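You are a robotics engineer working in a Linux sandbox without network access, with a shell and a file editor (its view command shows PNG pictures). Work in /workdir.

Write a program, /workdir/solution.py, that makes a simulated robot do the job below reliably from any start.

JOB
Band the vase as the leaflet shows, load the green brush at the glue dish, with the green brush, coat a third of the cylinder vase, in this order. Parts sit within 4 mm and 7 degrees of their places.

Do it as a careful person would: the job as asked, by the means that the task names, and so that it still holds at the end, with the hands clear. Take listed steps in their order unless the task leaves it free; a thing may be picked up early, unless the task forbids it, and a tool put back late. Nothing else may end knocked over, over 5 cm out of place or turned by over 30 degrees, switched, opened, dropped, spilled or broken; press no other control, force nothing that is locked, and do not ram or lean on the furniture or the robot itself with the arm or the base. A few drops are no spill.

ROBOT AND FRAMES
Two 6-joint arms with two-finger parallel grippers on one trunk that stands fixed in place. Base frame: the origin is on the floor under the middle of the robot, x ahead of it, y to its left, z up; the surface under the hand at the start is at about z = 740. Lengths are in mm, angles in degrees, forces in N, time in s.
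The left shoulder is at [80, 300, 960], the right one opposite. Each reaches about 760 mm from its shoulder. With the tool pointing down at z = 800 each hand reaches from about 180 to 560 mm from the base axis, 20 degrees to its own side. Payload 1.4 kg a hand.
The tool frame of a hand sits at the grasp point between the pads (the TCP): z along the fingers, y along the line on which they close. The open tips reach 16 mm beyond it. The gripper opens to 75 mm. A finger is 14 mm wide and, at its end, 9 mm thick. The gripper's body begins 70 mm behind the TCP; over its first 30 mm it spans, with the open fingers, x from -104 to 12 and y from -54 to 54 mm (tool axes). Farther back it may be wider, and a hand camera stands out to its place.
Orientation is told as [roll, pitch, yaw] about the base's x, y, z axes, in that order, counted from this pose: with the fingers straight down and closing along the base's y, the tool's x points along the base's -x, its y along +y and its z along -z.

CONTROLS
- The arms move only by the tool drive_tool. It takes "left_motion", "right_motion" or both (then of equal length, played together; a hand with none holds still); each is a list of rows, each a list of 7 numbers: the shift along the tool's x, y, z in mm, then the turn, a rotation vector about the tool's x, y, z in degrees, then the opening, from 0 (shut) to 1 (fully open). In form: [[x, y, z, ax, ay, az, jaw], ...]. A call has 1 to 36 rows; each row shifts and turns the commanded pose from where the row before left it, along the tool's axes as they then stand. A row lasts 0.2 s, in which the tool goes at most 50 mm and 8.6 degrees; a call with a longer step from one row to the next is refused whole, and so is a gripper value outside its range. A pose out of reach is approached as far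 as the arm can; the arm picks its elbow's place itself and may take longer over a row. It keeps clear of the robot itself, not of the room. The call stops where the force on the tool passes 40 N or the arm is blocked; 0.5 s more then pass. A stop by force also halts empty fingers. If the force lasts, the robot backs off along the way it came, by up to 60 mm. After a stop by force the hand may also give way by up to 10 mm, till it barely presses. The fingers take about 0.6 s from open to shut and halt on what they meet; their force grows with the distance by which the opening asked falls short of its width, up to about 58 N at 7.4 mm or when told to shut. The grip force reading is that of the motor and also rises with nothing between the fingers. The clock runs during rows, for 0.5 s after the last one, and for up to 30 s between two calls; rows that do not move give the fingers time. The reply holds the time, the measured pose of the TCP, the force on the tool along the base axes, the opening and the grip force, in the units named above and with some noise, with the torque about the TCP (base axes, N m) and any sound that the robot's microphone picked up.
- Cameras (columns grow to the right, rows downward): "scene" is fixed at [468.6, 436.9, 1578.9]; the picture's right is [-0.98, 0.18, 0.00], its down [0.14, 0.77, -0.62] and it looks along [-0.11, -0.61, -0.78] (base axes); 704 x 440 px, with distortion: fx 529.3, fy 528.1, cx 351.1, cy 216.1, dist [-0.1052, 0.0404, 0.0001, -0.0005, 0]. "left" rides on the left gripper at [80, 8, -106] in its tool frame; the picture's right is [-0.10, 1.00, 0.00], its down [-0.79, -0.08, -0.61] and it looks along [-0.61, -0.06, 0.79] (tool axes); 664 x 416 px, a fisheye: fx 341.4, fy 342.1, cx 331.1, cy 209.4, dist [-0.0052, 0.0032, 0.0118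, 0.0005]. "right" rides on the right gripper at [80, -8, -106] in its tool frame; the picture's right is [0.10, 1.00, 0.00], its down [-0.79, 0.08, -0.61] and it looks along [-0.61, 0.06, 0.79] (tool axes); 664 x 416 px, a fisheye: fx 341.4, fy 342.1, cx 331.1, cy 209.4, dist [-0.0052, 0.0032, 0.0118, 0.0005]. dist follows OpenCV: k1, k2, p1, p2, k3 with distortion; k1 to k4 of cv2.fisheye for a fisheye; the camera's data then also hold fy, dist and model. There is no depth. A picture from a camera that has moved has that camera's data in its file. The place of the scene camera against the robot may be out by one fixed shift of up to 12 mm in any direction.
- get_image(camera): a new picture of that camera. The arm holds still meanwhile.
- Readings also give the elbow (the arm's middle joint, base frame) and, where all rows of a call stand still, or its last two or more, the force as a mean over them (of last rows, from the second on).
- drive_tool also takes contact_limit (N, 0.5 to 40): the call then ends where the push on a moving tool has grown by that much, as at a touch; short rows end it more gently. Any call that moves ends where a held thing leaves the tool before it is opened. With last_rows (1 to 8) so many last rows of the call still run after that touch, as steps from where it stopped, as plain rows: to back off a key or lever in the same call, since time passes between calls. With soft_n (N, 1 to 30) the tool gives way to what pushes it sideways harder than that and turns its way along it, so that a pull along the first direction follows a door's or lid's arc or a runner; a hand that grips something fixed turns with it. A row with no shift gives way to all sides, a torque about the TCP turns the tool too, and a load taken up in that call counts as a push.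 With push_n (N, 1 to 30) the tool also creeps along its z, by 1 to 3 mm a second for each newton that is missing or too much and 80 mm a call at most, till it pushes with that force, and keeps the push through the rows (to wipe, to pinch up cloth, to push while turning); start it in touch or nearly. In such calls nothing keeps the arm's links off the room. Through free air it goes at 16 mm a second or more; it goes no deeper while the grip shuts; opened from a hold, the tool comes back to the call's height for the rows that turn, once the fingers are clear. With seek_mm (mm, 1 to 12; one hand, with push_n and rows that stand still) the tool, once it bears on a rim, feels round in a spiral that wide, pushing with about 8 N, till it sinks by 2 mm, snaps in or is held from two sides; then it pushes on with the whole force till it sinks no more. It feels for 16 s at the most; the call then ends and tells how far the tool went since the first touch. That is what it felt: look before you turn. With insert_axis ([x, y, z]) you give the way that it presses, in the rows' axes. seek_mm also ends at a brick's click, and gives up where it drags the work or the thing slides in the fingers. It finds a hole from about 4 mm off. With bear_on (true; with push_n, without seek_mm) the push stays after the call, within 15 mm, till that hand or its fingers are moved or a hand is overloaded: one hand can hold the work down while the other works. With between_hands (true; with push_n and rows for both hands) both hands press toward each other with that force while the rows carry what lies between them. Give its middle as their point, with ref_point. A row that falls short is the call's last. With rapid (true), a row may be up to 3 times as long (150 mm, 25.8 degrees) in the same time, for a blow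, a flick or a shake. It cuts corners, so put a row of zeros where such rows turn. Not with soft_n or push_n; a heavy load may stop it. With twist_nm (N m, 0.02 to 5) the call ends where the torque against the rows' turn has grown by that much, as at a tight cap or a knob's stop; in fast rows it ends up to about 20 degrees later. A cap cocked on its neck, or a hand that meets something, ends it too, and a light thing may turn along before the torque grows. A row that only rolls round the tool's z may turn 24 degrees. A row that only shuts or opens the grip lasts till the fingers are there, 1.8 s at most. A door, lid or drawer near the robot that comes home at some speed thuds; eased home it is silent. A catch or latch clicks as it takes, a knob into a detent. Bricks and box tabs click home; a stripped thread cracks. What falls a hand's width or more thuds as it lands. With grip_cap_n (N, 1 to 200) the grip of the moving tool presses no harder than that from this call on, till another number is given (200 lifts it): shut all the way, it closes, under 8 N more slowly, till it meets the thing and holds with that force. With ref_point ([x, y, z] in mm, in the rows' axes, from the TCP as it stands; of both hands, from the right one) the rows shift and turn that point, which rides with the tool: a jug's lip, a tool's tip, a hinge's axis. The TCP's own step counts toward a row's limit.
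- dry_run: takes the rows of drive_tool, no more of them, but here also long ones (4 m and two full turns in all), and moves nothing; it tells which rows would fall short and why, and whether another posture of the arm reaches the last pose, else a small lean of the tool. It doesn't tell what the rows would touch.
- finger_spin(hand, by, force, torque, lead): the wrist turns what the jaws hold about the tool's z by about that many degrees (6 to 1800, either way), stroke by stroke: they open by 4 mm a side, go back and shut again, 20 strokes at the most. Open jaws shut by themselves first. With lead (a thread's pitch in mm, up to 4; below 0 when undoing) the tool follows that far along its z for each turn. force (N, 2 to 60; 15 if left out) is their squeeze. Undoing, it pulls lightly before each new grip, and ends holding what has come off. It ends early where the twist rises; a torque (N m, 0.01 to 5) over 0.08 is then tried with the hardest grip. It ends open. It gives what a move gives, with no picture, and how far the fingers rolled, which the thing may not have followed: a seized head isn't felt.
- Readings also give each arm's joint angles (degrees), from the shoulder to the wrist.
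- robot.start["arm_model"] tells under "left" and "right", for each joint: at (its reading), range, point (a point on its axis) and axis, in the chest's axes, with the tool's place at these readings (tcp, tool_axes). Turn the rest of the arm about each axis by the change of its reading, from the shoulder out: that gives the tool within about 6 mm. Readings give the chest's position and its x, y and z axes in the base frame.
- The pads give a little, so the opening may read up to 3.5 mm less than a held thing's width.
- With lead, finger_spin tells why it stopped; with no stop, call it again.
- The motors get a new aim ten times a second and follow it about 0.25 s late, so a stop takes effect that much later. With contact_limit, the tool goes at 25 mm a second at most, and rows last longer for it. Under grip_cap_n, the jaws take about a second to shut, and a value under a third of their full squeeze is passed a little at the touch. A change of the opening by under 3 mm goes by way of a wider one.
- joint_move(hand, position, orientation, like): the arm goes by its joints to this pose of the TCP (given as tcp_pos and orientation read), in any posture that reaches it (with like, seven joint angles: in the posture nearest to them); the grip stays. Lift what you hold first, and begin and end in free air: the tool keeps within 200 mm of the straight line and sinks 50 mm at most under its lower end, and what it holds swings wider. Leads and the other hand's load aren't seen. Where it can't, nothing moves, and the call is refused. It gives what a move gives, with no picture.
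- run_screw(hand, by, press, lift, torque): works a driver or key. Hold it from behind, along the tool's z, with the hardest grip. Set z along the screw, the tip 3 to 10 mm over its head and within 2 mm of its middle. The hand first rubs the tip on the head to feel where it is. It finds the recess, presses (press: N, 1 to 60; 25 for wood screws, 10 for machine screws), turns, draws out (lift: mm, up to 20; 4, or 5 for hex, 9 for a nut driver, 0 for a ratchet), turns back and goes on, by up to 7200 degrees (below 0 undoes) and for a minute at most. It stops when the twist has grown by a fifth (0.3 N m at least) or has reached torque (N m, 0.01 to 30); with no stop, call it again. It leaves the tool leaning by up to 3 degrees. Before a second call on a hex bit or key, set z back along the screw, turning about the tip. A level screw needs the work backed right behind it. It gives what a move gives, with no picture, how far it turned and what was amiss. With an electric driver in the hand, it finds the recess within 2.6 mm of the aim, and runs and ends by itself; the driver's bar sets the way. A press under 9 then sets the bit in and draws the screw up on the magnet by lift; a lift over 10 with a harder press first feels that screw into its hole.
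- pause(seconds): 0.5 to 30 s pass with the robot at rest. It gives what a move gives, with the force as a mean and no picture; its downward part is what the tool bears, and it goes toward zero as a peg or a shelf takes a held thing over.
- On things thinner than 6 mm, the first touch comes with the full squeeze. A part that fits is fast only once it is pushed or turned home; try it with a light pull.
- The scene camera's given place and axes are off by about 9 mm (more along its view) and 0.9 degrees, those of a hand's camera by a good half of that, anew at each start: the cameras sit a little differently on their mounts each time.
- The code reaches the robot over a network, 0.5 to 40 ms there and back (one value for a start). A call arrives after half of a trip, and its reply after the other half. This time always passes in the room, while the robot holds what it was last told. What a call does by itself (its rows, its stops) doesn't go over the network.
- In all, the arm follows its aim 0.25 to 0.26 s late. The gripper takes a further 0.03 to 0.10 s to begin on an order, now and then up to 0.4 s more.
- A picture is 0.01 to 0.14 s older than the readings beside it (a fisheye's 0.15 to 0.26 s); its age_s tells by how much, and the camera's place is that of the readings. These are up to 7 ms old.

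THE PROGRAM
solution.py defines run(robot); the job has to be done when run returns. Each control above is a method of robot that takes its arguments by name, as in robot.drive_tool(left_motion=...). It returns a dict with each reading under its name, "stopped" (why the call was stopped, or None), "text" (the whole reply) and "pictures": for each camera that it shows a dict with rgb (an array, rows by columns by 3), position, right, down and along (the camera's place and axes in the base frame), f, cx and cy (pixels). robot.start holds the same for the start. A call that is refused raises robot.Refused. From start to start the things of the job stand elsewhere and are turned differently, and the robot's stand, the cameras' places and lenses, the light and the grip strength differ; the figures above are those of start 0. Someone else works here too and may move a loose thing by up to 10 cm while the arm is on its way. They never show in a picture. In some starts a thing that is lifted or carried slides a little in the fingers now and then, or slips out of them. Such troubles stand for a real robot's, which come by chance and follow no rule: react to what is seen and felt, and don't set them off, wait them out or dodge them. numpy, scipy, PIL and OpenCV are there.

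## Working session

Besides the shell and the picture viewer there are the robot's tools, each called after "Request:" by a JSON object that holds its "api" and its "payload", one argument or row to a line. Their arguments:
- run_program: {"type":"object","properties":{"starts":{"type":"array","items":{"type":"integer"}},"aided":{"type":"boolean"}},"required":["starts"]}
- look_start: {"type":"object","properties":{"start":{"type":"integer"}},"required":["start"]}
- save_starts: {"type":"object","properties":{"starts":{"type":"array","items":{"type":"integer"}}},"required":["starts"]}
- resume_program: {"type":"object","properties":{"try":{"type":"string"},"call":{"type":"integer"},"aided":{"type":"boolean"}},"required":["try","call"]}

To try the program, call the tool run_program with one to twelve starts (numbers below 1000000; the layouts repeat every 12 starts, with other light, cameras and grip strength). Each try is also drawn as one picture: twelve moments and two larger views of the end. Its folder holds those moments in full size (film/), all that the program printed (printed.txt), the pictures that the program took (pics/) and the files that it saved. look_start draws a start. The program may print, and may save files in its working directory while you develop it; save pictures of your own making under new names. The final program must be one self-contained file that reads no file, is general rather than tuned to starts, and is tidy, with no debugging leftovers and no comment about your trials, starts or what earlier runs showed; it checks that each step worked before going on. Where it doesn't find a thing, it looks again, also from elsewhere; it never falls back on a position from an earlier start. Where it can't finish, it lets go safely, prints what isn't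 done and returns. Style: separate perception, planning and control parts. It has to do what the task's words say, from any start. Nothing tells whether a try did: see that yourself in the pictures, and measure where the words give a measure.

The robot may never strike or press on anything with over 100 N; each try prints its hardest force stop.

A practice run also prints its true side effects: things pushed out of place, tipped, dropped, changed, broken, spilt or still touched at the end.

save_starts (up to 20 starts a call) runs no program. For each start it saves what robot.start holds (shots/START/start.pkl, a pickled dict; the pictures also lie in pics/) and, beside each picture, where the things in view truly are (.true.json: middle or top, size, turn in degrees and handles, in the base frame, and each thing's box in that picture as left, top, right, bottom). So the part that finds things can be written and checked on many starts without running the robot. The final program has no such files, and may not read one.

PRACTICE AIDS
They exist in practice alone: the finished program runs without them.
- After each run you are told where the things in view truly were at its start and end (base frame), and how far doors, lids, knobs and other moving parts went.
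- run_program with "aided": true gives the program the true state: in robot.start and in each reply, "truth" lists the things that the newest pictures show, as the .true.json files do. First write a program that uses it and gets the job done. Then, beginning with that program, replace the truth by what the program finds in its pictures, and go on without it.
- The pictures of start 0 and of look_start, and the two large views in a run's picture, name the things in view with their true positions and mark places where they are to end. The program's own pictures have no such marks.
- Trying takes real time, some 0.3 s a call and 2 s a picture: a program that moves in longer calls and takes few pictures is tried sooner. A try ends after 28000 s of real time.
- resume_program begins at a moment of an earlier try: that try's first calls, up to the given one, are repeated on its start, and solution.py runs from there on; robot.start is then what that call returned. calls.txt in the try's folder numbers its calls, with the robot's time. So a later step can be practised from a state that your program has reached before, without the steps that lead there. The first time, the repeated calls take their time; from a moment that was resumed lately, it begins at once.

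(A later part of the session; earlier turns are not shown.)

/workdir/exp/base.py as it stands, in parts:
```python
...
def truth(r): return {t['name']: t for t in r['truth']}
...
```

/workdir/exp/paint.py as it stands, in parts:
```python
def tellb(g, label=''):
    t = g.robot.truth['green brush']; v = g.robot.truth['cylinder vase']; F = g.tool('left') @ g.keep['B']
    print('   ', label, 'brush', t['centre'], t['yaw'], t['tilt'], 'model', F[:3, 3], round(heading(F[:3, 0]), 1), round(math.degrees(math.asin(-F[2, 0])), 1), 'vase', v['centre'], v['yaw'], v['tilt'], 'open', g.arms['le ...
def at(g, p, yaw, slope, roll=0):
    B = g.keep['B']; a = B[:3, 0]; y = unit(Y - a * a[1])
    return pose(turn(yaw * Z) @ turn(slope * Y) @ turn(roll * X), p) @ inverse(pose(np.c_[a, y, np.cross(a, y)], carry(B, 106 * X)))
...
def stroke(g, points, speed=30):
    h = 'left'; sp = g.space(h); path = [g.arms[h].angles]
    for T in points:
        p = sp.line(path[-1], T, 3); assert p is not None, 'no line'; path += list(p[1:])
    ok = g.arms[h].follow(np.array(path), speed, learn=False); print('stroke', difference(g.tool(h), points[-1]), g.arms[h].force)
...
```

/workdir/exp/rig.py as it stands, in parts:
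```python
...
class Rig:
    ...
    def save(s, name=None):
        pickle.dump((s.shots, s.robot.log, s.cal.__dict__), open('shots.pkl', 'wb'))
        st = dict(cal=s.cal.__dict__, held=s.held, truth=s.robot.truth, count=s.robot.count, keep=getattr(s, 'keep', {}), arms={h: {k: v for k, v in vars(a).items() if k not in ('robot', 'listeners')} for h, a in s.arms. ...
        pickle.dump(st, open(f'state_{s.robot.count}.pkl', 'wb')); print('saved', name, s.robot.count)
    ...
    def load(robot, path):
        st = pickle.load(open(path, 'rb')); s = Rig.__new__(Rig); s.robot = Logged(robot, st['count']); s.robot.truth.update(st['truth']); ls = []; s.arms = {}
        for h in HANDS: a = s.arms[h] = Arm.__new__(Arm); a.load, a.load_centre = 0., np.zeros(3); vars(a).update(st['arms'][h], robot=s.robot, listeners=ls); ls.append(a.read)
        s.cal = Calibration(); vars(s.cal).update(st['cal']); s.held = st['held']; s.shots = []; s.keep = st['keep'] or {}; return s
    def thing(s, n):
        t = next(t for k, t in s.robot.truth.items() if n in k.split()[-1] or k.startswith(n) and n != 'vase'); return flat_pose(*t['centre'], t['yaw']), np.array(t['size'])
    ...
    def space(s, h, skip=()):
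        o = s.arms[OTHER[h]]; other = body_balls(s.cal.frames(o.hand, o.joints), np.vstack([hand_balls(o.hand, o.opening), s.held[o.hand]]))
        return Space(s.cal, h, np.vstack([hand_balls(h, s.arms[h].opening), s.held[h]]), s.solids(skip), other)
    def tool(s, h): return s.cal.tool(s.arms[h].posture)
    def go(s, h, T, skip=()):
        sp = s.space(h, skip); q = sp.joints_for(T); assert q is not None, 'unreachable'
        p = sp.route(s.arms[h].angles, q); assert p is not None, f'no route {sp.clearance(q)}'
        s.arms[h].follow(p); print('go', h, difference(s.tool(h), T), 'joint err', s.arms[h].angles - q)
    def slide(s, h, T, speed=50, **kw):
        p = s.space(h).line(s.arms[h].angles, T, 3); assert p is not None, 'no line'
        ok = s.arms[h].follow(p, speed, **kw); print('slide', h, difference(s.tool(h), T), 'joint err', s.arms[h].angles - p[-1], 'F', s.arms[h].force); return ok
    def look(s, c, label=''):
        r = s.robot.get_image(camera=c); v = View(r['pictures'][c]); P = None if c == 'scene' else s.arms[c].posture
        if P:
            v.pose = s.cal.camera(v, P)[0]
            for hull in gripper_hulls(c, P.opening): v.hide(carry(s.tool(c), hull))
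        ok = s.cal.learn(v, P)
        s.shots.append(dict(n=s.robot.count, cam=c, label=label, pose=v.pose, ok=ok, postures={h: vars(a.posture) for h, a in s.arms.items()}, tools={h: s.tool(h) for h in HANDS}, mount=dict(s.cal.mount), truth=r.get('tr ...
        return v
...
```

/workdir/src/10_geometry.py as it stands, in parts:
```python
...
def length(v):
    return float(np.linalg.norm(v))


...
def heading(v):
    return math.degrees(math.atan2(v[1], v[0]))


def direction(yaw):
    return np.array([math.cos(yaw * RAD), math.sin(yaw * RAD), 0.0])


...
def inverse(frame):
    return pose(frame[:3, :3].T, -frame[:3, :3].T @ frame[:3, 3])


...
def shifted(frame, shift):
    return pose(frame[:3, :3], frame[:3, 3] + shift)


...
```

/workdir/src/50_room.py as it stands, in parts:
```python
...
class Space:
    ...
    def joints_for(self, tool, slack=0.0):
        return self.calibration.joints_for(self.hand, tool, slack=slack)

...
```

```bash
cd /workdir && cat exp/e9.py exp/e10.py tools/dev.py tools/fake.py tools/build.py tools/crop.py tools/sheet.py; ls runs runs/017_start9 | head -80
```

```text
def grasp_for(g, h, centre, tilt, dyaw=0):
    return pose(tool_rotation(heading(centre - [60, 300 * SIDE[h], 0]) + dyaw, tilt), centre)
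def exact(g, h, T, n=2, speed=30):
    for _ in range(n):
        if length(difference(g.tool(h), T)[:3]) < 1.2: break
        g.slide(h, T, speed)
def tell(g, name):
    t = next(t for k, t in g.robot.truth.items() if name in k and 'board' not in k and 'leaflet' not in k); print('     ', t['name'], t['centre'], t['tilt'], t['foot_top_z']); return t
def pick(g, h, name, height, tilt, dyaw=0):
    F, size = g.thing(name); c = F[:3, 3] + (height - size[2] / 2) * Z; G = grasp_for(g, h, c, tilt, dyaw)
    g.go(h, shifted(G, 55 * Z) @ pose(position=-15 * Z), [name]); g.look(h, 'above ' + name)
    F, size = g.thing(name); c = F[:3, 3] + (height - size[2] / 2) * Z; G = grasp_for(g, h, c, tilt, dyaw)
    sp = g.space(h, [name]); print('clearance', sp.clearance(sp.joints_for(G)))
    g.slide(h, G, 60); g.arms[h].grip(0, 200); print('opening', g.arms[h].opening)
    g.slide(h, shifted(g.tool(h), 30 * Z), 50); g.look(h, 'holding ' + name); tell(g, name)
    F, size = g.thing(name); H = inverse(g.tool(h)) @ shifted(F, -size[2] / 2 * Z)
    n = max(int(size[2] / 25), 1); g.held[h] = np.c_[carry(H, np.linspace(25, size[2] - 20, n)[:, None] * Z if n > 1 else [[0, 0, 25]]), np.full(n, size[0] / 2)]
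    return H
def carried(g, h, H, foot, tilt_vec=np.zeros(3)):
    T = g.tool(h); P = T @ H; dy = heading(foot - [60, 300 * SIDE[h], 0]) - heading(T[:3, 1]) + 90
    up = turn(turn_between(P[:3, 2], Z))
    return pose(turn(tilt_vec) @ turn(dy * Z) @ up @ P[:3, :3], foot) @ inverse(H)
def mate(g, h, name, H, mouth, sign, depth, alpha=9):
    u = unit((mouth - [60, 300 * SIDE[h], 0]) * [1, 1, 0]); tv = np.cross(Z, u) * alpha; o = 2 * sign * u
    g.go(h, carried(g, h, H, mouth + 25 * Z), [name]); g.look(h, 'hover ' + name); t = tell(g, name); print('   model', carry(g.tool(h) @ H, t['size'][2] / 2 * Z))
    A = carried(g, h, H, mouth + o + 10 * Z, tv); g.slide(h, A, 30); exact(g, h, A); g.look(h, 'tilted ' + name); tell(g, name); g.save('tilted ' + name)
    g.slide(h, shifted(A, -10 * Z), 15, learn=False); g.look(h, 'dipped ' + name); tell(g, name); tell(g, 'vase'); tell(g, 'pedestal')
    g.slide(h, carried(g, h, H, mouth - 0.5 * o - 3 * Z, tv / 2), 15, learn=False)
    g.slide(h, carried(g, h, H, mouth - 10 * Z), 15, learn=False); g.look(h, 'in ' + name); t = tell(g, name); tell(g, 'vase'); tell(g, 'pedestal')
    assert t['centre'][2] - t['size'][2] / 2 < mouth[2] - 4, 'not in'
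    g.slide(h, carried(g, h, H, mouth - depth * Z), 30, learn=False); g.look(h, 'home ' + name); tell(g, name)
    g.arms[h].grip(75); g.held[h] = np.zeros((0, 4)); g.look(h, 'released ' + name); tell(g, name); tell(g, 'vase'); tell(g, 'pedestal')
    g.slide(h, shifted(g.tool(h) @ pose(position=-65 * Z), -25 * u), 80); g.look(h, 'left ' + name); tell(g, name); g.save('done ' + name)
def run(robot):
    g = Rig(robot); h = 'right'
    try:
        g.look('scene'); g.survey(h)
        H = pick(g, h, 'pedestal', 64, 20)
        g.slide(h, carried(g, h, H, np.array([440, -120, 770.])), 80); g.slide(h, carried(g, h, H, np.array([440, -120, 746.])), 30, learn=False)
        g.arms[h].grip(75); g.held[h] = np.zeros((0, 4)); g.slide(h, shifted(g.tool(h), 60 * Z), 100); g.look(h, 'pedestal set'); tell(g, 'pedestal'); g.save('pedestal')
        H = pick(g, h, 'vase', 118, 35); F, _ = g.thing('pedestal'); mate(g, h, 'vase', H, F[:3, 3] + 32 * Z, -1, 15)
        H = pick(g, h, 'wide', 20, 35); F, _ = g.thing('vase'); mate(g, h, 'wide', H, F[:3, 3] + 72.5 * Z, 1, 78)
        H = pick(g, h, 'lipped', 19, 35, -30); F, _ = g.thing('vase'); mate(g, h, 'lipped', H, F[:3, 3] + 72.5 * Z, 1, 15)
        g.look('scene')
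    finally:
        g.save('end')
def grasp_for(g, h, centre, tilt, dyaw=0):
    return pose(tool_rotation(heading(centre - [60, 300 * SIDE[h], 0]) + dyaw, tilt), centre)
def exact(g, h, T, n=2, speed=30):
    for _ in range(n):
        if length(difference(g.tool(h), T)[:3]) < 1.2: break
        g.slide(h, T, speed)
def tell(g, name):
    t = next(t for k, t in g.robot.truth.items() if name in k and 'board' not in k and 'leaflet' not in k); print('     ', t['name'], t['centre'], t['tilt'], t['foot_top_z']); return t
def pick(g, h, name, height, tilt, dyaw=0):
    F, size = g.thing(name); c = F[:3, 3] + (height - size[2] / 2) * Z; sp = g.space(h, [name]); sp.solids = sp.solids[2:]
    def score(d):
        G = grasp_for(g, h, c, tilt, d); qs = [sp.joints_for(G), sp.joints_for(shifted(G, 55 * Z) @ pose(position=-15 * Z))]
        return -99 if any(q is None for q in qs) else min(sp.clearance(np.array(qs)).min(), 20) - abs(d) / 20
    dyaw = max(range(-90, 91, 10), key=score); print('dyaw', dyaw, score(dyaw)); G = grasp_for(g, h, c, tilt, dyaw)
    g.go(h, shifted(G, 55 * Z) @ pose(position=-15 * Z), [name]); g.look(h, 'above ' + name)
    F, size = g.thing(name); c = F[:3, 3] + (height - size[2] / 2) * Z; G = grasp_for(g, h, c, tilt, dyaw)
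    sp = g.space(h, [name]); print('clearance', sp.clearance(sp.joints_for(G)))
    g.slide(h, G, 60); g.arms[h].grip(0, 200); print('opening', g.arms[h].opening)
    g.slide(h, shifted(g.tool(h), 30 * Z), 50); g.look(h, 'holding ' + name); tell(g, name)
    F, size = g.thing(name); H = inverse(g.tool(h)) @ shifted(F, -size[2] / 2 * Z)
    n = max(int(size[2] / 25), 1); g.held[h] = np.c_[carry(H, np.linspace(25, size[2] - 20, n)[:, None] * Z if n > 1 else [[0, 0, 25]]), np.full(n, size[0] / 2)]
    return H
def carried(g, h, H, foot, tilt_vec=np.zeros(3)):
    T = g.tool(h); P = T @ H; dy = heading(foot - [60, 300 * SIDE[h], 0]) - heading(T[:3, 1]) + 90
    up = turn(turn_between(P[:3, 2], Z))
    return pose(turn(tilt_vec) @ turn(dy * Z) @ up @ P[:3, :3], foot) @ inverse(H)
def watch(g, h, point, az, dist=270, elev=15):
    best = None
    for tilt in (10, 20, 30, 40, 50):
        for d in (0, 15, -15, 30, -30):
            R = tool_rotation(az + d, tilt); m = g.cal.mount[h]; eye = point - dist * (direction(az + d) * math.cos(elev * RAD) - Z * math.sin(elev * RAD))
            T = pose(R, eye - R @ m[:3, 3]); sp = g.space(h); q = sp.joints_for(T)
            if q is None or sp.clearance(q) < 20: continue
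            p = local(T @ m, point); cost = abs(math.degrees(math.atan2(p[1], p[2])) + 14) + abs(d) / 3
            if best is None or cost < best[0]: best = cost, T
    print('watch', best[0]); g.go(h, best[1])
def servo(g, h, name, target):
    a = g.arms[h]
    for k in range(4):
        t = tell(g, name); e = target[:2] - t['centre'][:2]; goal = g.tool(h)[:3, 3][:2] + e
        if length(e) < 0.9: break
        for n in range(6):
            e = goal - g.tool(h)[:3, 3][:2]
            if length(e) < 0.4: break
            fr = g.cal.frames(h, a.joints, a.side); J = joint_jacobian(fr, fr[6][:3, 3])[:2, 3:5]; d = np.zeros(6); d[3:5] = np.linalg.solve(J, e); d = np.clip(d, -.4, .4) * (np.abs(d) > 0.06)
            q = a.joints; a.pulse(d); print('   pulse', e, d[3:5], a.joints - q)
        g.look(h, 'servo ' + name)
def lower(g, h, dz, speed=15):
    a = g.arms[h]; fr = g.cal.frames(h, a.joints, a.side); d = dz / joint_jacobian(fr, fr[6][:3, 3])[2, 1]; T = g.tool(h)
    n = max(int(abs(dz) / speed / .2), 2); start = a.joints[1] + a.offset(a.joints)[1] + np.sign(d) * a.friction(a.joints)[1]; cmds = []
    for k in list(np.linspace(0, 1, n + 1)) + [1]: c = a.command.copy(); c[1] = start + d * k; cmds.append(c)
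    c = c.copy(); c[1] -= np.sign(d) * .7 * a.friction(a.joints)[1]; a.play(cmds + [c] * 3); a.side[1] = np.sign(d); print('lower', dz, difference(g.tool(h), T), a.force)
def ring(g, h, name, H, depth):
    F, _ = g.thing('vase'); mouth = F[:3, 3] + 72.5 * Z; u = unit((mouth - [60, 300 * SIDE[h], 0]) * [1, 1, 0])
    g.slide(h, carried(g, h, H, mouth + 9 * Z), 40); g.look(h, 'hover ' + name); g.look('left', 'hover ' + name); g.save('hover ' + name)
    servo(g, h, name, mouth); g.look('left', 'aligned ' + name); t = tell(g, name)
    lower(g, h, mouth[2] - 9 - t['centre'][2] + t['size'][2] / 2); g.look(h, 'in ' + name); g.look('left', 'in ' + name); t = tell(g, name); tell(g, 'vase')
    assert t['centre'][2] - t['size'][2] / 2 < mouth[2] - 4, 'not in'
    g.slide(h, shifted(g.tool(h), -(depth - 9) * Z), 30, learn=False); g.look(h, 'home ' + name); tell(g, name); tell(g, 'vase')
    g.arms[h].grip(75); g.held[h] = np.zeros((0, 4)); g.look(h, 'released ' + name); tell(g, name); tell(g, 'vase')
    g.slide(h, shifted(g.tool(h) @ pose(position=-65 * Z), -25 * u), 80); g.look(h, 'left ' + name); g.look('left', 'left ' + name); tell(g, name); tell(g, 'vase'); g.save('done ' + name)
def run(robot):
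    g = Rig.load(robot, '/workdir/runs/015_start9/state_51.pkl'); h = 'right'
    try:
        t = tell(g, 'wide'); T = g.tool(h); u = unit((T[:3, 3] - [60, -300, 0]) * [1, 1, 0]); H = inverse(T) @ pose(turn(np.cross(Z, u) * 8.5), t['centre']) @ pose(position=-10 * Z)
        g.survey('left'); F, _ = g.thing('vase'); watch(g, 'left', F[:3, 3] + 72 * Z, -55)
        ring(g, h, 'wide', H, 75)
        H = pick(g, h, 'lipped', 19, 30, -30); F, _ = g.thing('vase'); g.go(h, carried(g, h, H, F[:3, 3] + 100 * Z), ['lipped'])
        ring(g, h, 'lipped', H, 15)
        g.look('scene')
    finally:
        g.save('end')
import glob, pickle, json, sys, time, os
for f in sorted(glob.glob('/workdir/src/*.py')): exec(compile(open(f).read(), f, 'exec'))
sys.path.insert(0, '/workdir/tools')
from sheet import sheet
np.set_printoptions(precision=2, suppress=True, linewidth=200)
def load_start(i): return pickle.load(open(f'/workdir/shots/{i}/start.pkl', 'rb'))
def start_truth(i):
    th = {}
    for c in ['scene', 'left', 'right']:
        for k in range(i % 12, 32, 12):
            for t in json.load(open(f'/workdir/shots/{k}/pics/000_{c}.true.json'))['things']: th[t['name']] = t
    return th
def canvas(view, s=2, gamma=0.8, mask=False):
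    im = (255 * np.clip(view.rgb / 1.15, 0, 1) ** gamma).astype(np.uint8)[..., ::-1].copy()
    if mask: im[view.free == 0] = (im[view.free == 0] * [1, 0.6, 1]).astype(np.uint8) + np.uint8([0, 0, 0])
    return cv2.resize(im, None, fx=s, fy=s, interpolation=cv2.INTER_CUBIC)
def dots(im, px, s=2, col=(0, 0, 255), r=1):
    for u in px:
        if abs(u).max() < 3000: cv2.circle(im, tuple(np.round(((u + 0.5) * s - 0.5) * 8).astype(int)), int(r * 8), col, -1, cv2.LINE_AA, 3)
def draw(im, view, shape, frame, s=2, col=(0, 0, 255), r=1):
    P = carry(frame, shape(local(frame, view.eye)).points); dots(im, view.project(P)[view.sees(P)], s, col, r)
def around(im, view, point, s=2, size=90):
    u = np.round(view.project(point) * s).astype(int); p = cv2.copyMakeBorder(im, size * s, size * s, size * s, size * s, 0)
    u = np.clip(u, 0, [im.shape[1], im.shape[0]]); return p[u[1]:u[1] + 2 * size * s, u[0]:u[0] + 2 * size * s]
def fit_mount(view, hand, opening):
    view.pose = nominal_mount(hand); T = transport(view.eye, np.zeros(3))
    m = align([view], finger_shape(hand, opening), pose(), T @ np.diag(np.square([4.5, 3.5, 5, .3, .05, .3])) @ T.T, 800)
    view.pose = view.given
    return inverse(m.pose) @ nominal_mount(hand), m.support
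def mask_hand(view, hand, mount, opening):
    tool = view.pose @ inverse(mount)
    for hull in gripper_hulls(hand, opening): view.hide(carry(tool, hull))
def fit_params(make, p, groups, sig, rounds=4, width=(2, 1.2, 0.8, 0.7, 0.7, 0.7, 0.7, 0.7)):
    """make(p)->shape; groups: list of [views, pose, spread]; joint fit of shape parameters."""
    p = np.array(p, float); p0 = p.copy(); n = len(p); sig = np.broadcast_to(sig, n)
    for it in range(rounds):
        H = np.diag(1 / sig ** 2.); bb = (p0 - p) / sig ** 2; sup = []; poses = []
        for views, guess, spread in groups:
            cov = np.diag(np.square(spread)) if np.ndim(spread) == 1 else spread
            m = align(views, make(p), guess, cov, 100); sup.append(m.support); poses.append(m.pose); A = []; y = []
            for v in views:
                eye = local(m.pose, v.eye); out = make(p)(eye); pts, px, nr = out.in_view(v, m.pose); vis = v.sees(pts)
                if vis.sum() < 3: continue
                J, pl, su = edges_near(v, out, m.pose, np.zeros((6, 6))); vote = su * np.exp(-.5 * (pl / width[it]) ** 2); j = vote.argmax(1); w = np.sqrt(vote.max(1)); r = pl[np.arange(len(j)), j]
                try: Jp = np.stack([((v.project(carry(m.pose, make(p + 1e-4 * e)(eye).points)) - px) * nr).sum(1)[vis] / 1e-4 for e in np.eye(n)], 1)
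                except ValueError: continue
                A.append(np.c_[Jp, J] * w[:, None]); y.append(r * w)
            if not A: continue
            A = np.vstack(A); y = np.concatenate(y); N = A.T @ A / .6 ** 2; b = A.T @ y / .6 ** 2; P = np.linalg.inv(cov + 1e-6 * np.eye(6)); N[n:, n:] += P; b[n:] -= P @ difference(m.pose, guess)
            K = N[:n, n:] @ np.linalg.inv(N[n:, n:]); H += N[:n, :n] - K @ N[n:, :n]; bb += b[:n] - K @ b[n:]
        p = p + np.linalg.solve(H, bb); print(it, 'support', np.percentile(sup, [0, 10, 50, 90]), p)
    return p, poses
# kinematic stand-in for the robot: checks that a program runs (no physics, start pictures only)
import sys, pickle, os
exec(open('/workdir/solution.py').read())
import json
class Fake:
    class Refused(Exception): pass
    def __init__(s, i):
        s.start = pickle.load(open(f'/workdir/shots/{i}/start.pkl', 'rb')); th = {}
        for c in ['scene', 'left', 'right']:
            for k in range(i % 12, 32, 12):
                for t in json.load(open(f'/workdir/shots/{k}/pics/000_{c}.true.json'))['things']: th[t['name']] = t
        s.start['truth'] = list(th.values()); s.T = {h: read_pose(s.start, h) for h in HANDS}; s.r = dict(s.start); s.t = 0; s.pics = 0; s.calls = 0
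    def drive_tool(s, **kw):
        for h in HANDS:
            rows = kw.get(h + '_motion') or []; assert len(rows) <= 36
            for r in rows:
                assert length(r[:3]) <= 50 and length(r[3:6]) <= 8.6 and 0 <= r[6] <= 1, r
                s.T[h] = s.T[h] @ pose(turn(r[3:6]), r[:3]); s.r[h + '_opening'] = r[6] * 75; s.t += .2
            s.r[h + '_tcp_pos'] = s.T[h][:3, 3].tolist(); s.r[h + '_orientation'] = Rotation.from_matrix(s.T[h][:3, :3] @ FINGERS_DOWN).as_euler('xyz', degrees=True).tolist()
        s.t += .5; s.calls += 1; return dict(s.r)
    def get_image(s, camera):
        s.pics += 1; p = dict(s.start['pictures'][camera]); p['rgb'] = p['rgb'] * 0 + 100; return dict(pictures={camera: p}, truth=s.start['truth'])
if __name__ == '__main__':
    os.makedirs('/tmp/fake', exist_ok=True); os.chdir('/tmp/fake'); f = Fake(int(sys.argv[1]))
    if len(sys.argv) > 2:
        st = pickle.load(open('/workdir/' + sys.argv[2], 'rb')); f.start['truth'] = list(st['truth'].values())
        for h in HANDS: f.T[h] = tool_pose(h, st['arms'][h]['command']); f.r[h + '_opening'] = st['arms'][h]['opening']
    run(f); print('time', f.t, 'calls', f.calls, 'pics', f.pics)
import sys, glob
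# build.py [extra files...]  -> solution.py ; without extras the final program
parts=[open(f).read() for f in sorted(glob.glob('/workdir/src/*.py'))+sys.argv[1:]]
open('/workdir/solution.py','w').write(''.join(parts))
import sys, cv2, numpy as np
sys.path.insert(0,'/workdir/tools')
from sheet import sheet
# crop.py out cols scale gamma file:x,y,w,h ...
out,cols,scale,gam,*f=sys.argv[1:]
ims=[]
for a in f:
    n,b=a.split(':'); x,y,w,h=map(int,b.split(','))
    i=cv2.imread(n)[y:y+h,x:x+w]; ims.append((255*(i/255.)**float(gam)).astype(np.uint8))
sheet(ims,out,int(cols),float(scale))
import sys, cv2, numpy as np
def sheet(ims, out, cols=3, scale=1.0, labels=None):
    h=max(i.shape[0] for i in ims); w=max(i.shape[1] for i in ims); o=[]
    for k,i in enumerate(ims):
        c=np.zeros((h,w,3),np.uint8); c[:i.shape[0],:i.shape[1]]=i
        if scale!=1: c=cv2.resize(c,None,fx=scale,fy=scale,interpolation=cv2.INTER_AREA if scale<1 else cv2.INTER_CUBIC)
        if labels: cv2.putText(c,str(labels[k]),(4,14),0,0.45,(0,255,255),1)
        o.append(c)
    while len(o)%cols: o.append(np.zeros_like(o[0]))
    cv2.imwrite(out,np.vstack([np.hstack(o[i:i+cols]) for i in range(0,len(o),cols)]))
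if __name__=='__main__':
    out,cols,scale,*f=sys.argv[1:]
    sheet([cv2.imread(x) for x in f],out,int(cols),float(scale),[x.split('/')[-1] for x in f])
runs:
002_start2
003_start1
005_start2
006_start2
007_start7
008_start7
009_start7
010_start7
011_start7
012_start7
013_start7
014_start7
015_start9
016_start9
017_start9

runs/017_start9:
calls.txt
film
film.png
pics
printed.txt
shots.pkl
solution.py
state_128.pkl
state_139.pkl
state_145.pkl
state_161.pkl
```

View /workdir/runs/017_start9/film.png

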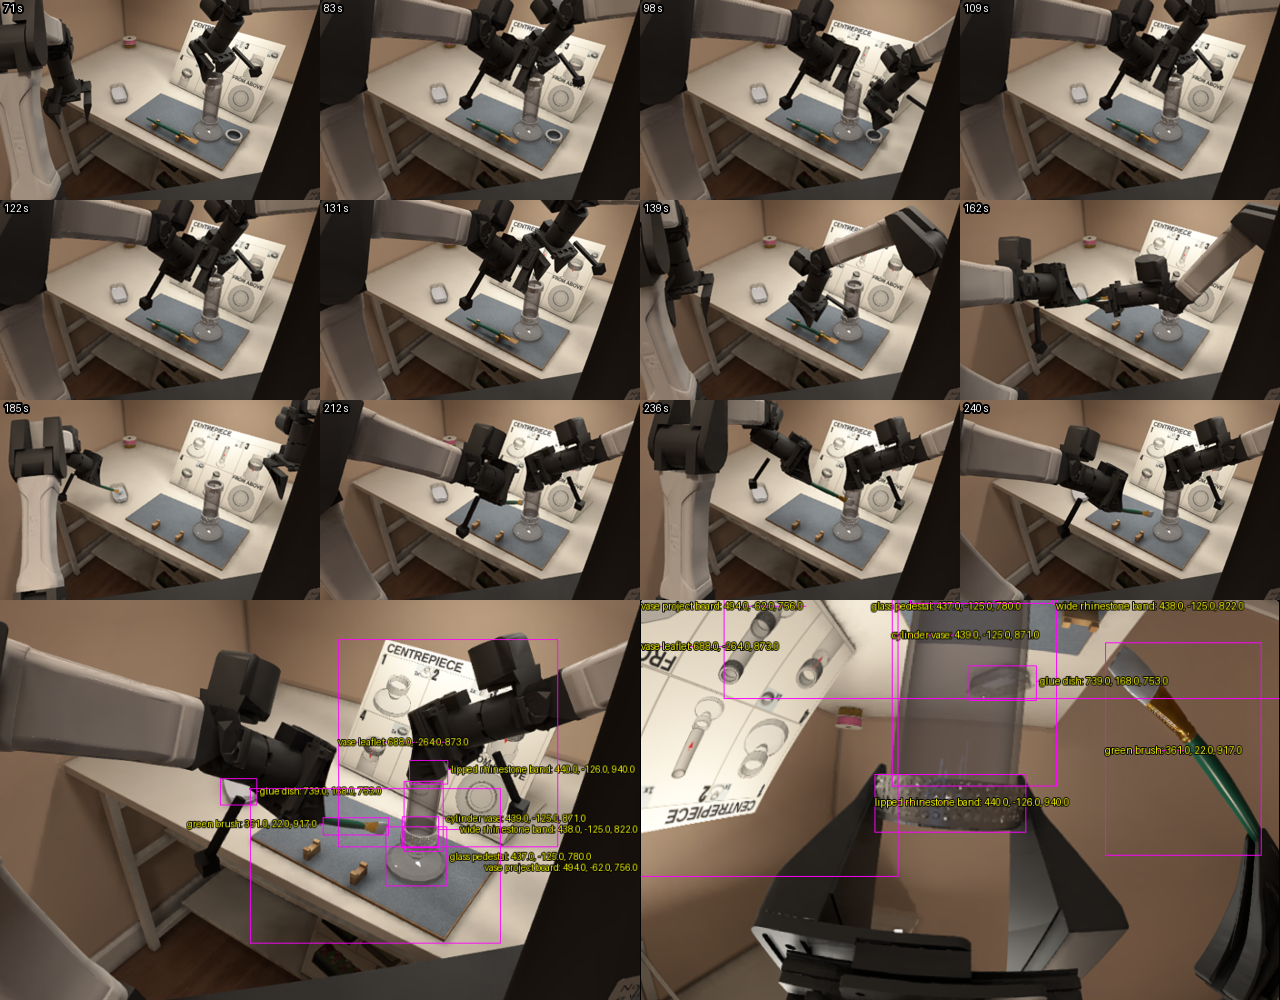

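```bash
cd /workdir && cat runs/017_start9/printed.txt | tail -70; ls start0 start0/pics; python -c "
import json
t=json.load(open('shots/9/pics/000_scene.true.json'))
print(json.dumps(t)[:3000])"
```

```text
look 109 right above brush True
slide right [ 1.73  0.13  0.29 -0.16 -0.16  0.03] joint err [-0.04  0.23 -0.51  0.25  0.19 -0.15] F [ 0.2  0.8 -1. ]
opening 10.0
look 112 right gripped True
slide right [ 0.28  0.81  1.34  0.27 -0.4   0.05] joint err [ 0.07 -0.37  0.41 -0.52  0.04  0.  ] F [-0.5 -0.1 -1. ]
handover 20 [397.15 136.05 947.76] [ 0.7  -0.6  -0.39] [ 47.53  25.97 124.81 -52.44  60.36 -65.9 ] [array([ -7.33, -21.01, 144.83,   1.77, 120.36,  -0.89]), array([  4.38, -35.11, 142.99,  22.58, 130.03,   7.36])]
go right [ 1.37 -1.45 -1.65 -0.44  0.53 -0.38] joint err [-0.16 -0.1  -0.14  0.86  0.19  0.16]
look 115 right presented False
go left [-0.63  1.94 -1.53  0.59  0.27  0.33] joint err [ 0.11 -0.07 -0.07  0.67 -0.55  0.46]
look 118 left before brush True
slide left [ 1.14 -1.09  3.12 -0.39 -0.44 -0.12] joint err [-0.02 -0.09 -0.21 -0.33  0.25 -0.26] F [-0.4  0.1  0.4]
look 120 left at brush True
opening 7.2
look 122 left both True
[[-0.08 -1.   -0.   -4.62]
 [ 0.01  0.   -1.    2.91]
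 [ 1.   -0.08  0.01 63.46]
 [ 0.    0.    0.    1.  ]]
slide right [ 0.42  0.74  3.83  0.67 -0.77 -0.2 ] joint err [ 0.14 -0.06  0.16 -1.14  0.35  0.04] F [ 0.2 -0.5  1. ]
look 125 left taken True
look 126 right given False
     brush [399.0, 130.0, 942.0] -42.0 67 model [398.68 134.24 945.59] -41.2 23.0 vase [437.0, -125.0, 870.0] -143.0 0 open 7.2
go right [-0.18  1.68  0.53  0.06 -0.24  0.13] joint err [ 0.28 -0.3   0.18 -0.11 -0.08  0.15]
saved taken 128
dip (24.0, array([740.04, 163.75, 750.  ]), np.float64(-40.998990136575955), 40, array([  0.41,  55.67,  58.84,  31.68, 118.4 ,  36.01]))
go left [-0.52  0.97 -7.64  0.02  0.67 -0.04] joint err [ 0.1   0.8  -0.05 -0.    0.06  0.15]
look 130 left above dish True
     brush [676.0, 219.0, 843.0] -42.0 88 model [676.1  222.27 848.98] -41.5 40.3 vase [437.0, -125.0, 870.0] -143.0 0 open 7.2
slide left [-0.22 -0.62 -2.08 -0.08  0.22 -0.08] joint err [-0.03  0.29 -0.14  0.07  0.09 -0.01] F [ 0.5 -0.4  0. ]
look 132 left dip 8 True
     brush [679.0, 212.0, 819.0] -42.0 88 model [678.56 216.51 824.42] -41.2 40.1 vase [437.0, -125.0, 870.0] -143.0 0 open 7.2
slide left [ 0.03 -0.25  0.44 -0.13 -0.07 -0.04] joint err [ 0.01 -0.07  0.08 -0.1   0.13 -0.04] F [1.3 0.2 0.2]
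look 134 left dip 5 True
     brush [679.0, 212.0, 819.0] -42.0 88 model [678.94 216.7  824.  ] -41.1 39.9 vase [437.0, -125.0, 870.0] -143.0 0 open 7.2
slide left [ 0.68 -0.62  3.9  -0.11 -0.26 -0.03] joint err [-0.03 -0.24 -0.29  0.23  0.09 -0.08] F [ 1.9  0.  -0.1]
look 136 left dip 2 True
     brush [680.0, 212.0, 818.0] -42.0 88 model [679.7  216.58 824.47] -40.9 39.7 vase [437.0, -125.0, 870.0] -143.0 0 open 7.2
slide left [ 3.16 -0.73  5.   -0.22 -0.99  0.02] joint err [-0.02 -0.3  -0.08 -0.72  0.15 -0.19] F [-0.9 -0.5 -0.2]
look 138 left dip -1 True
     brush [683.0, 211.0, 817.0] -42.0 88 model [682.69 216.33 823.04] -40.6 39.1 vase [437.0, -125.0, 870.0] -143.0 0 open 7.2
slide left [-1.93 -0.31 -2.22 -0.18  0.36 -0.09] joint err [ 0.03 -0.22  0.8  -0.22  0.22 -0.01] F [-2.4 -0.8 -1.1]
saved loaded 139
go right [ 1.39  0.3   0.87 -0.06 -0.28  0.14] joint err [-0.02  0.17 -0.18 -0.18 -0.04 -0.22]
slide right [ 0.89 -0.94  0.88  0.2  -0.12 -0.32] joint err [-0.18 -0.08  0.01 -0.16  0.03  0.2 ] F [-0.8  0.2  0.2]
opening 57.3
look 143 right holding True
go left [-1.67  2.03  0.45  0.28  0.19 -0.16] joint err [ 0.08 -0.46  0.03  0.78  0.16  0.19]
look 145 left ready True
     brush [337.0, -15.0, 931.0] -49.0 88 model [335.55 -10.82 936.34] -48.5 32.4 vase [437.0, -125.0, 871.0] -143.0 0 open 7.2
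saved ready 145
stroke [ 0.59  0.25  0.16  0.24 -0.51  0.31] [-0.7 -0.7 -0.8]
stroke [11.02  6.67  3.33  0.71 -1.99  2.75] [ 1.6  0.3 -0.1]
look 148 right stroked True
     brush [383.0, -37.0, 925.0] -44.0 90 model [379.4  -35.34 930.38] -44.5 31.1 vase [437.0, -125.0, 871.0] -140.0 0 open 7.2
stroke [ 0.92 -0.08  2.02  0.02 -0.42  0.02] [1.2 0.1 0. ]
stroke [-4.79  4.95  2.79 -0.49  0.01 -1.91] [-0.3  2.1 -1.4]
stroke [-6.44 -3.   -0.25 -0.7   0.55 -2.69] [-0.8 -0.7  0.2]
look 152 right stroked True
     brush [356.0, -54.0, 921.0] -53.0 86 model [356.77 -49.4  926.07] -51.7 31.8 vase [438.0, -124.0, 871.0] -141.0 1 open 7.2
stroke [-0.81  1.94 -0.05 -0.04 -0.36 -1.27] [ 0.8 -0.4  0.1]
stroke [-10.12  15.23  -1.28  -0.32  -0.26  -5.07] [-0.5  2.3 -0.6]
stroke [-13.1    2.98  -6.37   0.06   3.2   -5.31] [-4.   0.9 -1.3]
look 156 right stroked True
     brush [413.0, -31.0, 943.0] -91.0 83 model [417.6  -28.2  949.37] -88.7 32.3 vase [439.0, -126.0, 871.0] -140.0 1 open 7.2
stroke [-28.95  -5.38  -8.48  -0.19   6.74  -6.77] [-3.7  1.3 -0.7]
stroke [ 4.54 14.18 -2.48  0.82 -0.08 -4.04] [ 0.5 -0.2 -0.2]
look 159 left end True
look 160 right end True
look 161 scene  True
saved end 161
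start0:
pics

start0/pics:
000_left.json
000_left.png
000_right.json
000_right.png
000_scene.json
000_scene.png
{"time_s": 0.0, "things": [{"name": "glass pedestal", "centre": [512.0, -98.0, 780.0], "size": [104.0, 104.0, 64.0], "yaw": 177.0, "tilt": 0, "foot_top_z": [748.0, 812.0], "box": [397, 222, 458, 284]}, {"name": "cylinder vase", "centre": [573.0, 2.0, 820.0], "size": [50.0, 50.0, 145.0], "yaw": -138.0, "tilt": 0, "foot_top_z": [748.0, 893.0], "box": [347, 169, 378, 257]}, {"name": "wide rhinestone band", "centre": [317.0, -116.0, 758.0], "size": [58.0, 58.0, 20.0], "yaw": -41.0, "tilt": 0, "foot_top_z": [748.0, 768.0], "box": [457, 323, 501, 364]}, {"name": "lipped rhinestone band", "centre": [392.0, -202.0, 756.0], "size": [58.0, 58.0, 16.0], "yaw": -46.0, "tilt": 0, "foot_top_z": [748.0, 764.0], "box": [494, 284, 534, 317]}, {"name": "green brush", "centre": [449.0, 5.0, 771.0], "size": [212.0, 21.0, 12.0], "yaw": -138.0, "tilt": 1, "foot_top_z": [764.0, 779.0], "box": [322, 258, 438, 318]}, {"name": "glue dish", "centre": [734.0, 169.0, 753.0], "size": [64.0, 128.0, 26.0], "yaw": -82.0, "tilt": 0, "foot_top_z": [740.0, 766.0], "box": [241, 182, 284, 228]}, {"name": "vase project board", "centre": [493.0, -62.0, 756.0], "size": [400.0, 220.0, 32.0], "yaw": -138.0, "tilt": 0, "foot_top_z": [740.0, 772.0], "box": [275, 205, 550, 377]}, {"name": "vase leaflet", "centre": [688.0, -264.0, 873.0], "size": [420.0, 193.0, 265.0], "yaw": -145.0, "tilt": 0, "foot_top_z": [740.0, 1005.0], "box": [372, 43, 631, 271]}]}
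```

```bash
cd /workdir && ls runs/017_start9/pics | grep png | tail -32 | tr '\n' ' '; python - <<'E'
import pickle,json,glob
for i in range(12):
    th={}
    for c in ['scene','left','right']:
        for k in range(i,32,12):
            for t in json.load(open(f'/workdir/shots/{k}/pics/000_{c}.true.json'))['things']: th[t['name']]=t
    print(i,{n.split()[0]+n.split()[-1][:3]:(t['yaw'],t['tilt']) for n,t in th.items()})
sh,log,cal=pickle.load(open('runs/017_start9/shots.pkl','rb'))
print([(s['n'],s['cam'],s['label']) for s in sh])
print(log[-1][3].keys()); print(log[-4][3]['text'])
E
```

```text
128_scene.png 133_right.png 136_right.png 140_right.png 143_left.png 145_left.png 148_left.png 151_left.png 152_right.png 157_left.png 159_left.png 162_left.png 164_left.png 166_left.png 172_right.png 174_left.png 178_right.png 182_right.png 187_right.png 191_left.png 192_right.png 193_scene.png 0 {'glassped': (48.0, 0), 'cylindervas': (-95.0, 0), 'wideban': (-142.0, 15), 'lippedban': (-101.0, 0), 'greenbru': (-130.0, 1), 'gluedis': (-3.0, 0), 'vaselea': (-132.0, 0), 'vaseboa': (-130.0, 0)}
1 {'glassped': (-140.0, 0), 'cylindervas': (90.0, 43), 'wideban': (24.0, 0), 'lippedban': (117.0, 11), 'greenbru': (-135.0, 1), 'gluedis': (20.0, 0), 'vaseboa': (-135.0, 0), 'vaselea': (-135.0, 0)}
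2 {'glassped': (80.0, 0), 'cylindervas': (145.0, 0), 'wideban': (159.0, 0), 'lippedban': (-154.0, 0), 'greenbru': (-89.0, 1), 'gluedis': (-109.0, 0), 'vaseboa': (-89.0, 0)}
3 {'glassped': (-54.0, 0), 'cylindervas': (50.0, 0), 'wideban': (-135.0, 0), 'lippedban': (37.0, 13), 'greenbru': (-132.0, 0), 'gluedis': (177.0, 0), 'vaseboa': (-135.0, 0), 'vaselea': (-132.0, 0)}
4 {'glassped': (151.0, 0), 'cylindervas': (-149.0, 0), 'wideban': (-100.0, 0), 'lippedban': (138.0, 0), 'greenbru': (-120.0, 48), 'gluedis': (159.0, 0), 'vaselea': (-135.0, 0), 'vaseboa': (-135.0, 0)}
5 {'glassped': (-2.0, 0), 'cylindervas': (145.0, 0), 'wideban': (99.0, 0), 'lippedban': (-115.0, 16), 'greenbru': (47.0, 0), 'gluedis': (-19.0, 0), 'vaseboa': (-135.0, 0), 'vaselea': (-137.0, 0)}
6 {'glassped': (44.0, 0), 'cylindervas': (-92.0, 0), 'wideban': (10.0, 0), 'lippedban': (24.0, 0), 'greenbru': (-141.0, 1), 'gluedis': (173.0, 0), 'vaseboa': (-141.0, 0), 'vaselea': (-134.0, 0)}
7 {'glassped': (-127.0, 0), 'cylindervas': (118.0, 0), 'wideban': (-135.0, 0), 'lippedban': (-23.0, 10), 'greenbru': (-138.0, 0), 'gluedis': (42.0, 0), 'vaselea': (-135.0, 0), 'vaseboa': (-135.0, 0), 'tealspo': (-135.0, 0)}
8 {'glassped': (-48.0, 7), 'cylindervas': (-46.0, 0), 'wideban': (-135.0, 0), 'lippedban': (-50.0, 0), 'greenbru': (65.0, 6), 'gluedis': (-101.0, 0), 'vaseboa': (-135.0, 0), 'vaselea': (-133.0, 0)}
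9 {'glassped': (177.0, 0), 'cylindervas': (-138.0, 0), 'wideban': (-41.0, 0), 'lippedban': (-46.0, 0), 'greenbru': (-138.0, 1), 'gluedis': (-82.0, 0), 'vaseboa': (-138.0, 0), 'vaselea': (-145.0, 0)}
10 {'glassped': (-49.0, 8), 'cylindervas': (-134.0, 0), 'wideban': (-139.0, 0), 'lippedban': (132.0, 0), 'greenbru': (155.0, 0), 'gluedis': (20.0, 0), 'vaseboa': (-135.0, 0), 'vaselea': (-134.0, 0), 'tealspo': (-135.0, 0)}
11 {'glassped': (136.0, 0), 'cylindervas': (-32.0, 37), 'wideban': (-56.0, 0), 'lippedban': (57.0, 13), 'greenbru': (-45.0, 0), 'gluedis': (42.0, 0), 'vaselea': (-135.0, 0), 'vaseboa': (-135.0, 0), 'tealspo': (-135.0, 0)}
[(109, 'right', 'above brush'), (112, 'right', 'gripped'), (115, 'right', 'presented'), (118, 'left', 'before brush'), (120, 'left', 'at brush'), (122, 'left', 'both'), (125, 'left', 'taken'), (126, 'right', 'given'), (130, 'left', 'above dish'), (132, 'left', 'dip 8'), (134, 'left', 'dip 5'), (136, 'left', 'dip 2'), (138, 'left', 'dip -1'), (143, 'right', 'holding'), (145, 'left', 'ready'), (148, 'right', 'stroked'), (152, 'right', 'stroked'), (156, 'right', 'stroked'), (159, 'left', 'end'), (160, 'right', 'end'), (161, 'scene', '')]
dict_keys(['stopped', 'text', 'taken', 'truth'])
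time_s: 239.8
left_tcp_pos: [340.2, 71.9, 944.7]
left_orientation: [2.8, -50.0, -63.4]
left_wrist_force: [0.5, -0.2, -0.2]
left_torque: [-0.01, 0.01, 0.0]
left_opening: 7.2
left_finger_force: 52.9
left_joint angles: [32.0, -9.0, 0.0, 132.5, 10.0, 69.0, -21.0]
left_elbow: [41.8, 311.4, 1221.0]
right_tcp_pos: [438.9, -120.1, 953.5]
right_orientation: [-0.4, -59.0, 34.9]
right_wrist_force: [-0.4, -0.2, -0.7]
right_torque: [0.03, 0.0, -0.02]
right_opening: 57.3
right_finger_force: 25.9
right_joint angles: [21.9, -2.1, 0.0, 131.3, -7.6, 79.3, -6.8]
right_elbow: [68.9, -297.5, 1223.3]
left joints allow a turn about the tool's z of: [100.0, -140.0]
chest position: [0.1, 0.2, 959.9]
chest axes: [[1.0, 0.0, 0.0], [0.0, 1.0, 0.0], [0.0, 0.0, 1.0]]
```

```bash
cd /workdir && P=runs/017_start9/pics && python tools/crop.py viz/a.png 3 1.6 0.8 $P/172_right.png:200,0,270,330 $P/187_right.png:200,0,270,330 $P/192_right.png:200,0,270,330 $P/174_left.png:200,0,270,330 $P/191_left.png:200,0,270,330 $P/166_left.png:200,0,270,330
```

```text
(no output)
```

View /workdir/viz/a.png

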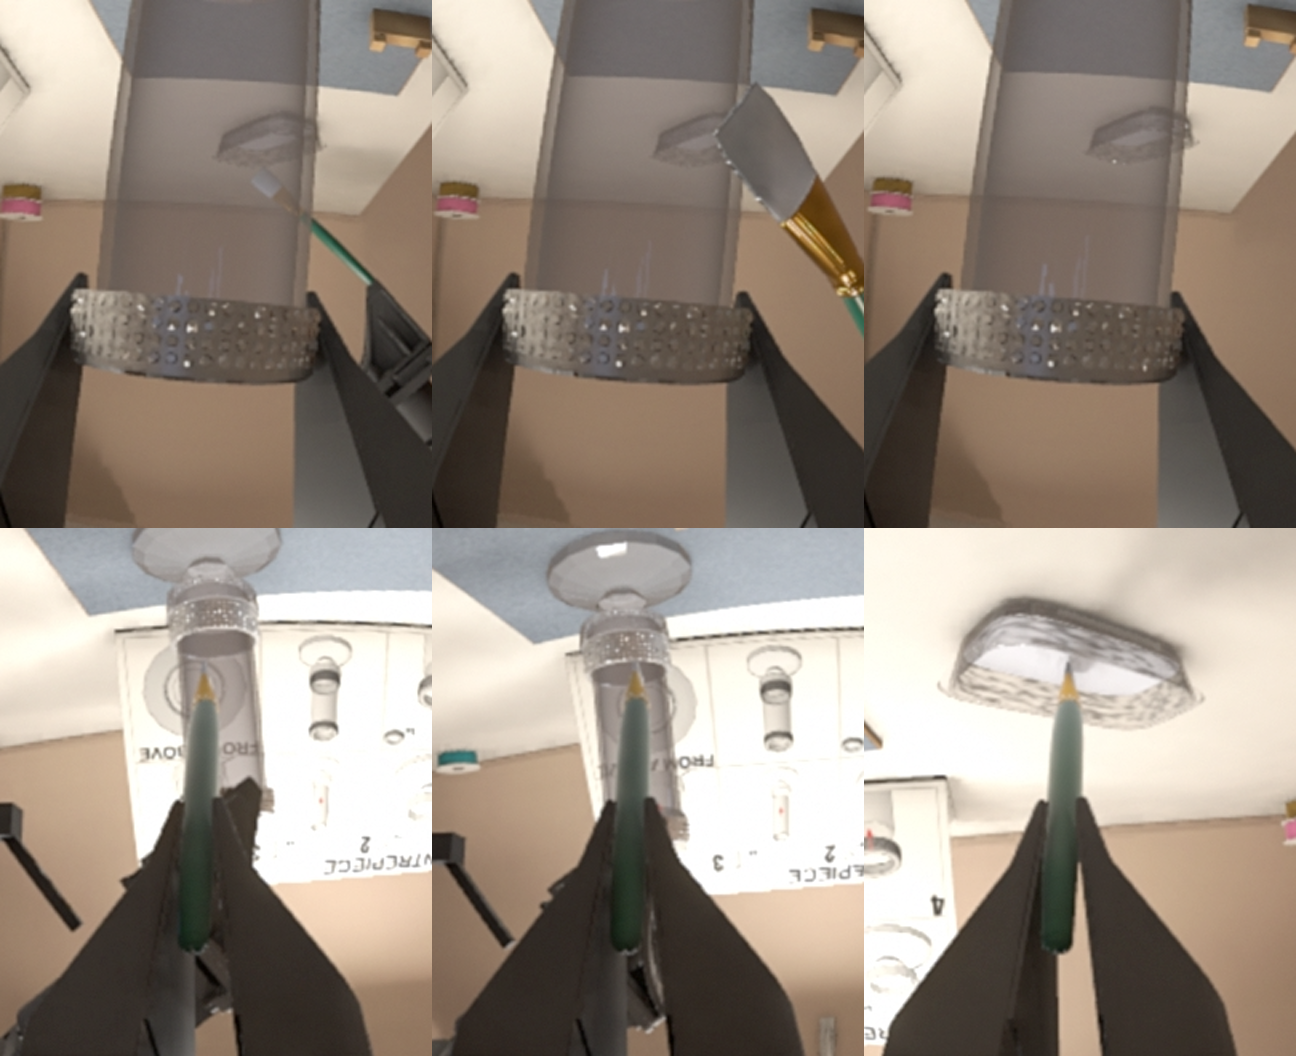

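```bash
cd /workdir && cat > exp/e12.py <<'E'
def fix(g):
    t = g.robot.truth['green brush']; F = g.tool('left') @ g.keep['B']; e = np.array(t['centre']) - F[:3, 3]
    if length(e) < 12: g.keep['B'] = inverse(g.tool('left')) @ shifted(F, e)
def run(robot):
    g = Rig.load(robot, '/workdir/runs/017_start9/state_145.pkl'); h = 'left'
    try:
        fix(g); V, _ = g.thing('vase'); c = V[:3, 3] * [1, 1, 0]; yaw = heading(c - [60, 300, 0]); u = direction(yaw); w = direction(yaw + 90)
        D, _ = g.thing('dish'); tip = D[:3, 3] * [1, 1, 0] + 744 * Z; sp = g.space(h, ['brush', 'dish'])
        opts = [(r, y) for r in (90, -90) for y in (-40, -30, -50) if sp.joints_for(at(g, tip, y, 42, r)) is not None]; print(opts); r, y = opts[0]
        g.go(h, at(g, tip + 45 * Z, y, 42, r), ['brush']); g.look(h, 'above dish'); fix(g)
        g.slide(h, at(g, tip + 12 * Z, y, 42, r), 30); g.look(h, 'near'); tellb(g); fix(g)
        a = D[:3, 1]; stroke(g, [at(g, tip + d * a, y, 42, r) for d in (0, 10, -10, 10, 0)], 15); g.look(h, 'stirred'); tellb(g)
        g.slide(h, at(g, tip + 50 * Z, y, 42, r), 50)
        home = lambda: at(g, c - 75 * u + 880 * Z, yaw, 25)
        g.go(h, home(), ['brush']); g.look(h, 'ready'); fix(g); g.save('ready')
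        def check(label):
            g.look('right', label); tellb(g, label)
        def back(label):
            g.slide(h, home(), 80); g.look(h, label); fix(g)
        # A tip-on, dwell, then up
        stroke(g, [at(g, c - 40 * u + 850 * Z, yaw, 25), at(g, c - 15 * u + 850 * Z, yaw, 25)], 20); g.robot.pause(seconds=2); check('A pressed')
        stroke(g, [at(g, c - 15 * u + 915 * Z, yaw, 25)], 15); check('A up'); stroke(g, [at(g, c - 45 * u + 915 * Z, yaw, 25)], 30); back('A')
        # B, C flat side
        for side, over, label in ((1, 12, 'B'), (-1, 30, 'C')):
            p = lambda r, z, fwd=10: at(g, c + side * r * w + fwd * u + z * Z, yaw, 20)
            stroke(g, [p(45, 860, -50), p(45, 860)], 60); stroke(g, [p(27 - over, 860), p(27 - over, 915)], 20); check(label + ' up')
            stroke(g, [p(27 - over, 850), p(27 - over, 890), p(27 - over, 890, -5)], 20); check(label + ' down'); stroke(g, [p(45, 890, -5), p(45, 890, -50)], 50); back(label)
        # D flat face down, dragged up, steep
        for r in (90, -90):
            if sp.joints_for(at(g, c - 20 * u + 900 * Z, yaw, 45, r)) is not None: break
        stroke(g, [at(g, c - 60 * u + 850 * Z, yaw, 45, r)], 80); stroke(g, [at(g, c - 12 * u + 845 * Z, yaw, 45, r), at(g, c - 12 * u + 905 * Z, yaw, 45, r)], 20); check('D up')
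        stroke(g, [at(g, c - 60 * u + 890 * Z, yaw, 45, r)], 50); back('D')
        # E pedestal foot and felt
        stroke(g, [at(g, c - 42 * u + 800 * Z, yaw, 45), at(g, c - 42 * u + 757 * Z, yaw, 45), at(g, c - 80 * u + 745 * Z, yaw, 45), at(g, c - 100 * u + 745 * Z, yaw, 45)], 30); g.look(h, 'E'); tellb(g)
        stroke(g, [at(g, c - 100 * u + 820 * Z, yaw, 45)], 60); back('E'); g.look('scene')
    finally:
        g.save('end')
E
python tools/build.py exp/rig.py exp/paint.py exp/e12.py && python tools/fake.py 9 runs/017_start9/state_145.pkl 2>&1 | tail -50
```

```text
[(90, -30), (-90, -40), (-90, -30)]
go left [ 3.04 -1.29  4.93 -0.04 -0.94 -0.21] joint err [-0.07 -0.06 -0.38 -0.47  0.04  0.17]
look 147 left above dish False
slide left [-1.28  0.24 -1.68 -0.12  0.19  0.26] joint err [-0.03 -0.02  0.35 -0.23 -0.11 -0.32] F [-0.5  0.2  0. ]
look 149 left near False
     brush [337.0, -15.0, 931.0] -49.0 88 model [669.46 207.74 825.15] -29.9 42.1 vase [437.0, -125.0, 871.0] -143.0 0 open 0.0
stroke [ 0.5  -1.41  7.65 -0.07 -0.74  0.25] [-0.5  0.2  0. ]
look 151 left stirred False
     brush [337.0, -15.0, 931.0] -49.0 88 model [671.97 206.12 823.21] -29.5 41.3 vase [437.0, -125.0, 871.0] -143.0 0 open 0.0
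slide left [ 1.46 -0.61 10.26 -0.09 -0.96 -0.1 ] joint err [-0.03 -0.86 -0.35  0.26  0.02  0.08] F [-0.5  0.2  0. ]
go left [-1.02  0.16 -1.14 -0.05  0.07  0.25] joint err [-0.25 -0.1   0.33 -0.23 -0.4  -0.32]
look 154 left ready False
saved ready 154
stroke [ 0.96 -1.63  1.04 -0.17 -0.11  0.12] [-0.5  0.2  0. ]
saved end 155
Traceback (most recent call last):
  File "/workdir/tools/fake.py", line 28, in <module>
    run(f); print('time', f.t, 'calls', f.calls, 'pics', f.pics)
    ~~~^^^
  File "<string>", line 993, in run
  File "<string>", line 874, in call
AttributeError: 'Fake' object has no attribute 'pause'
```

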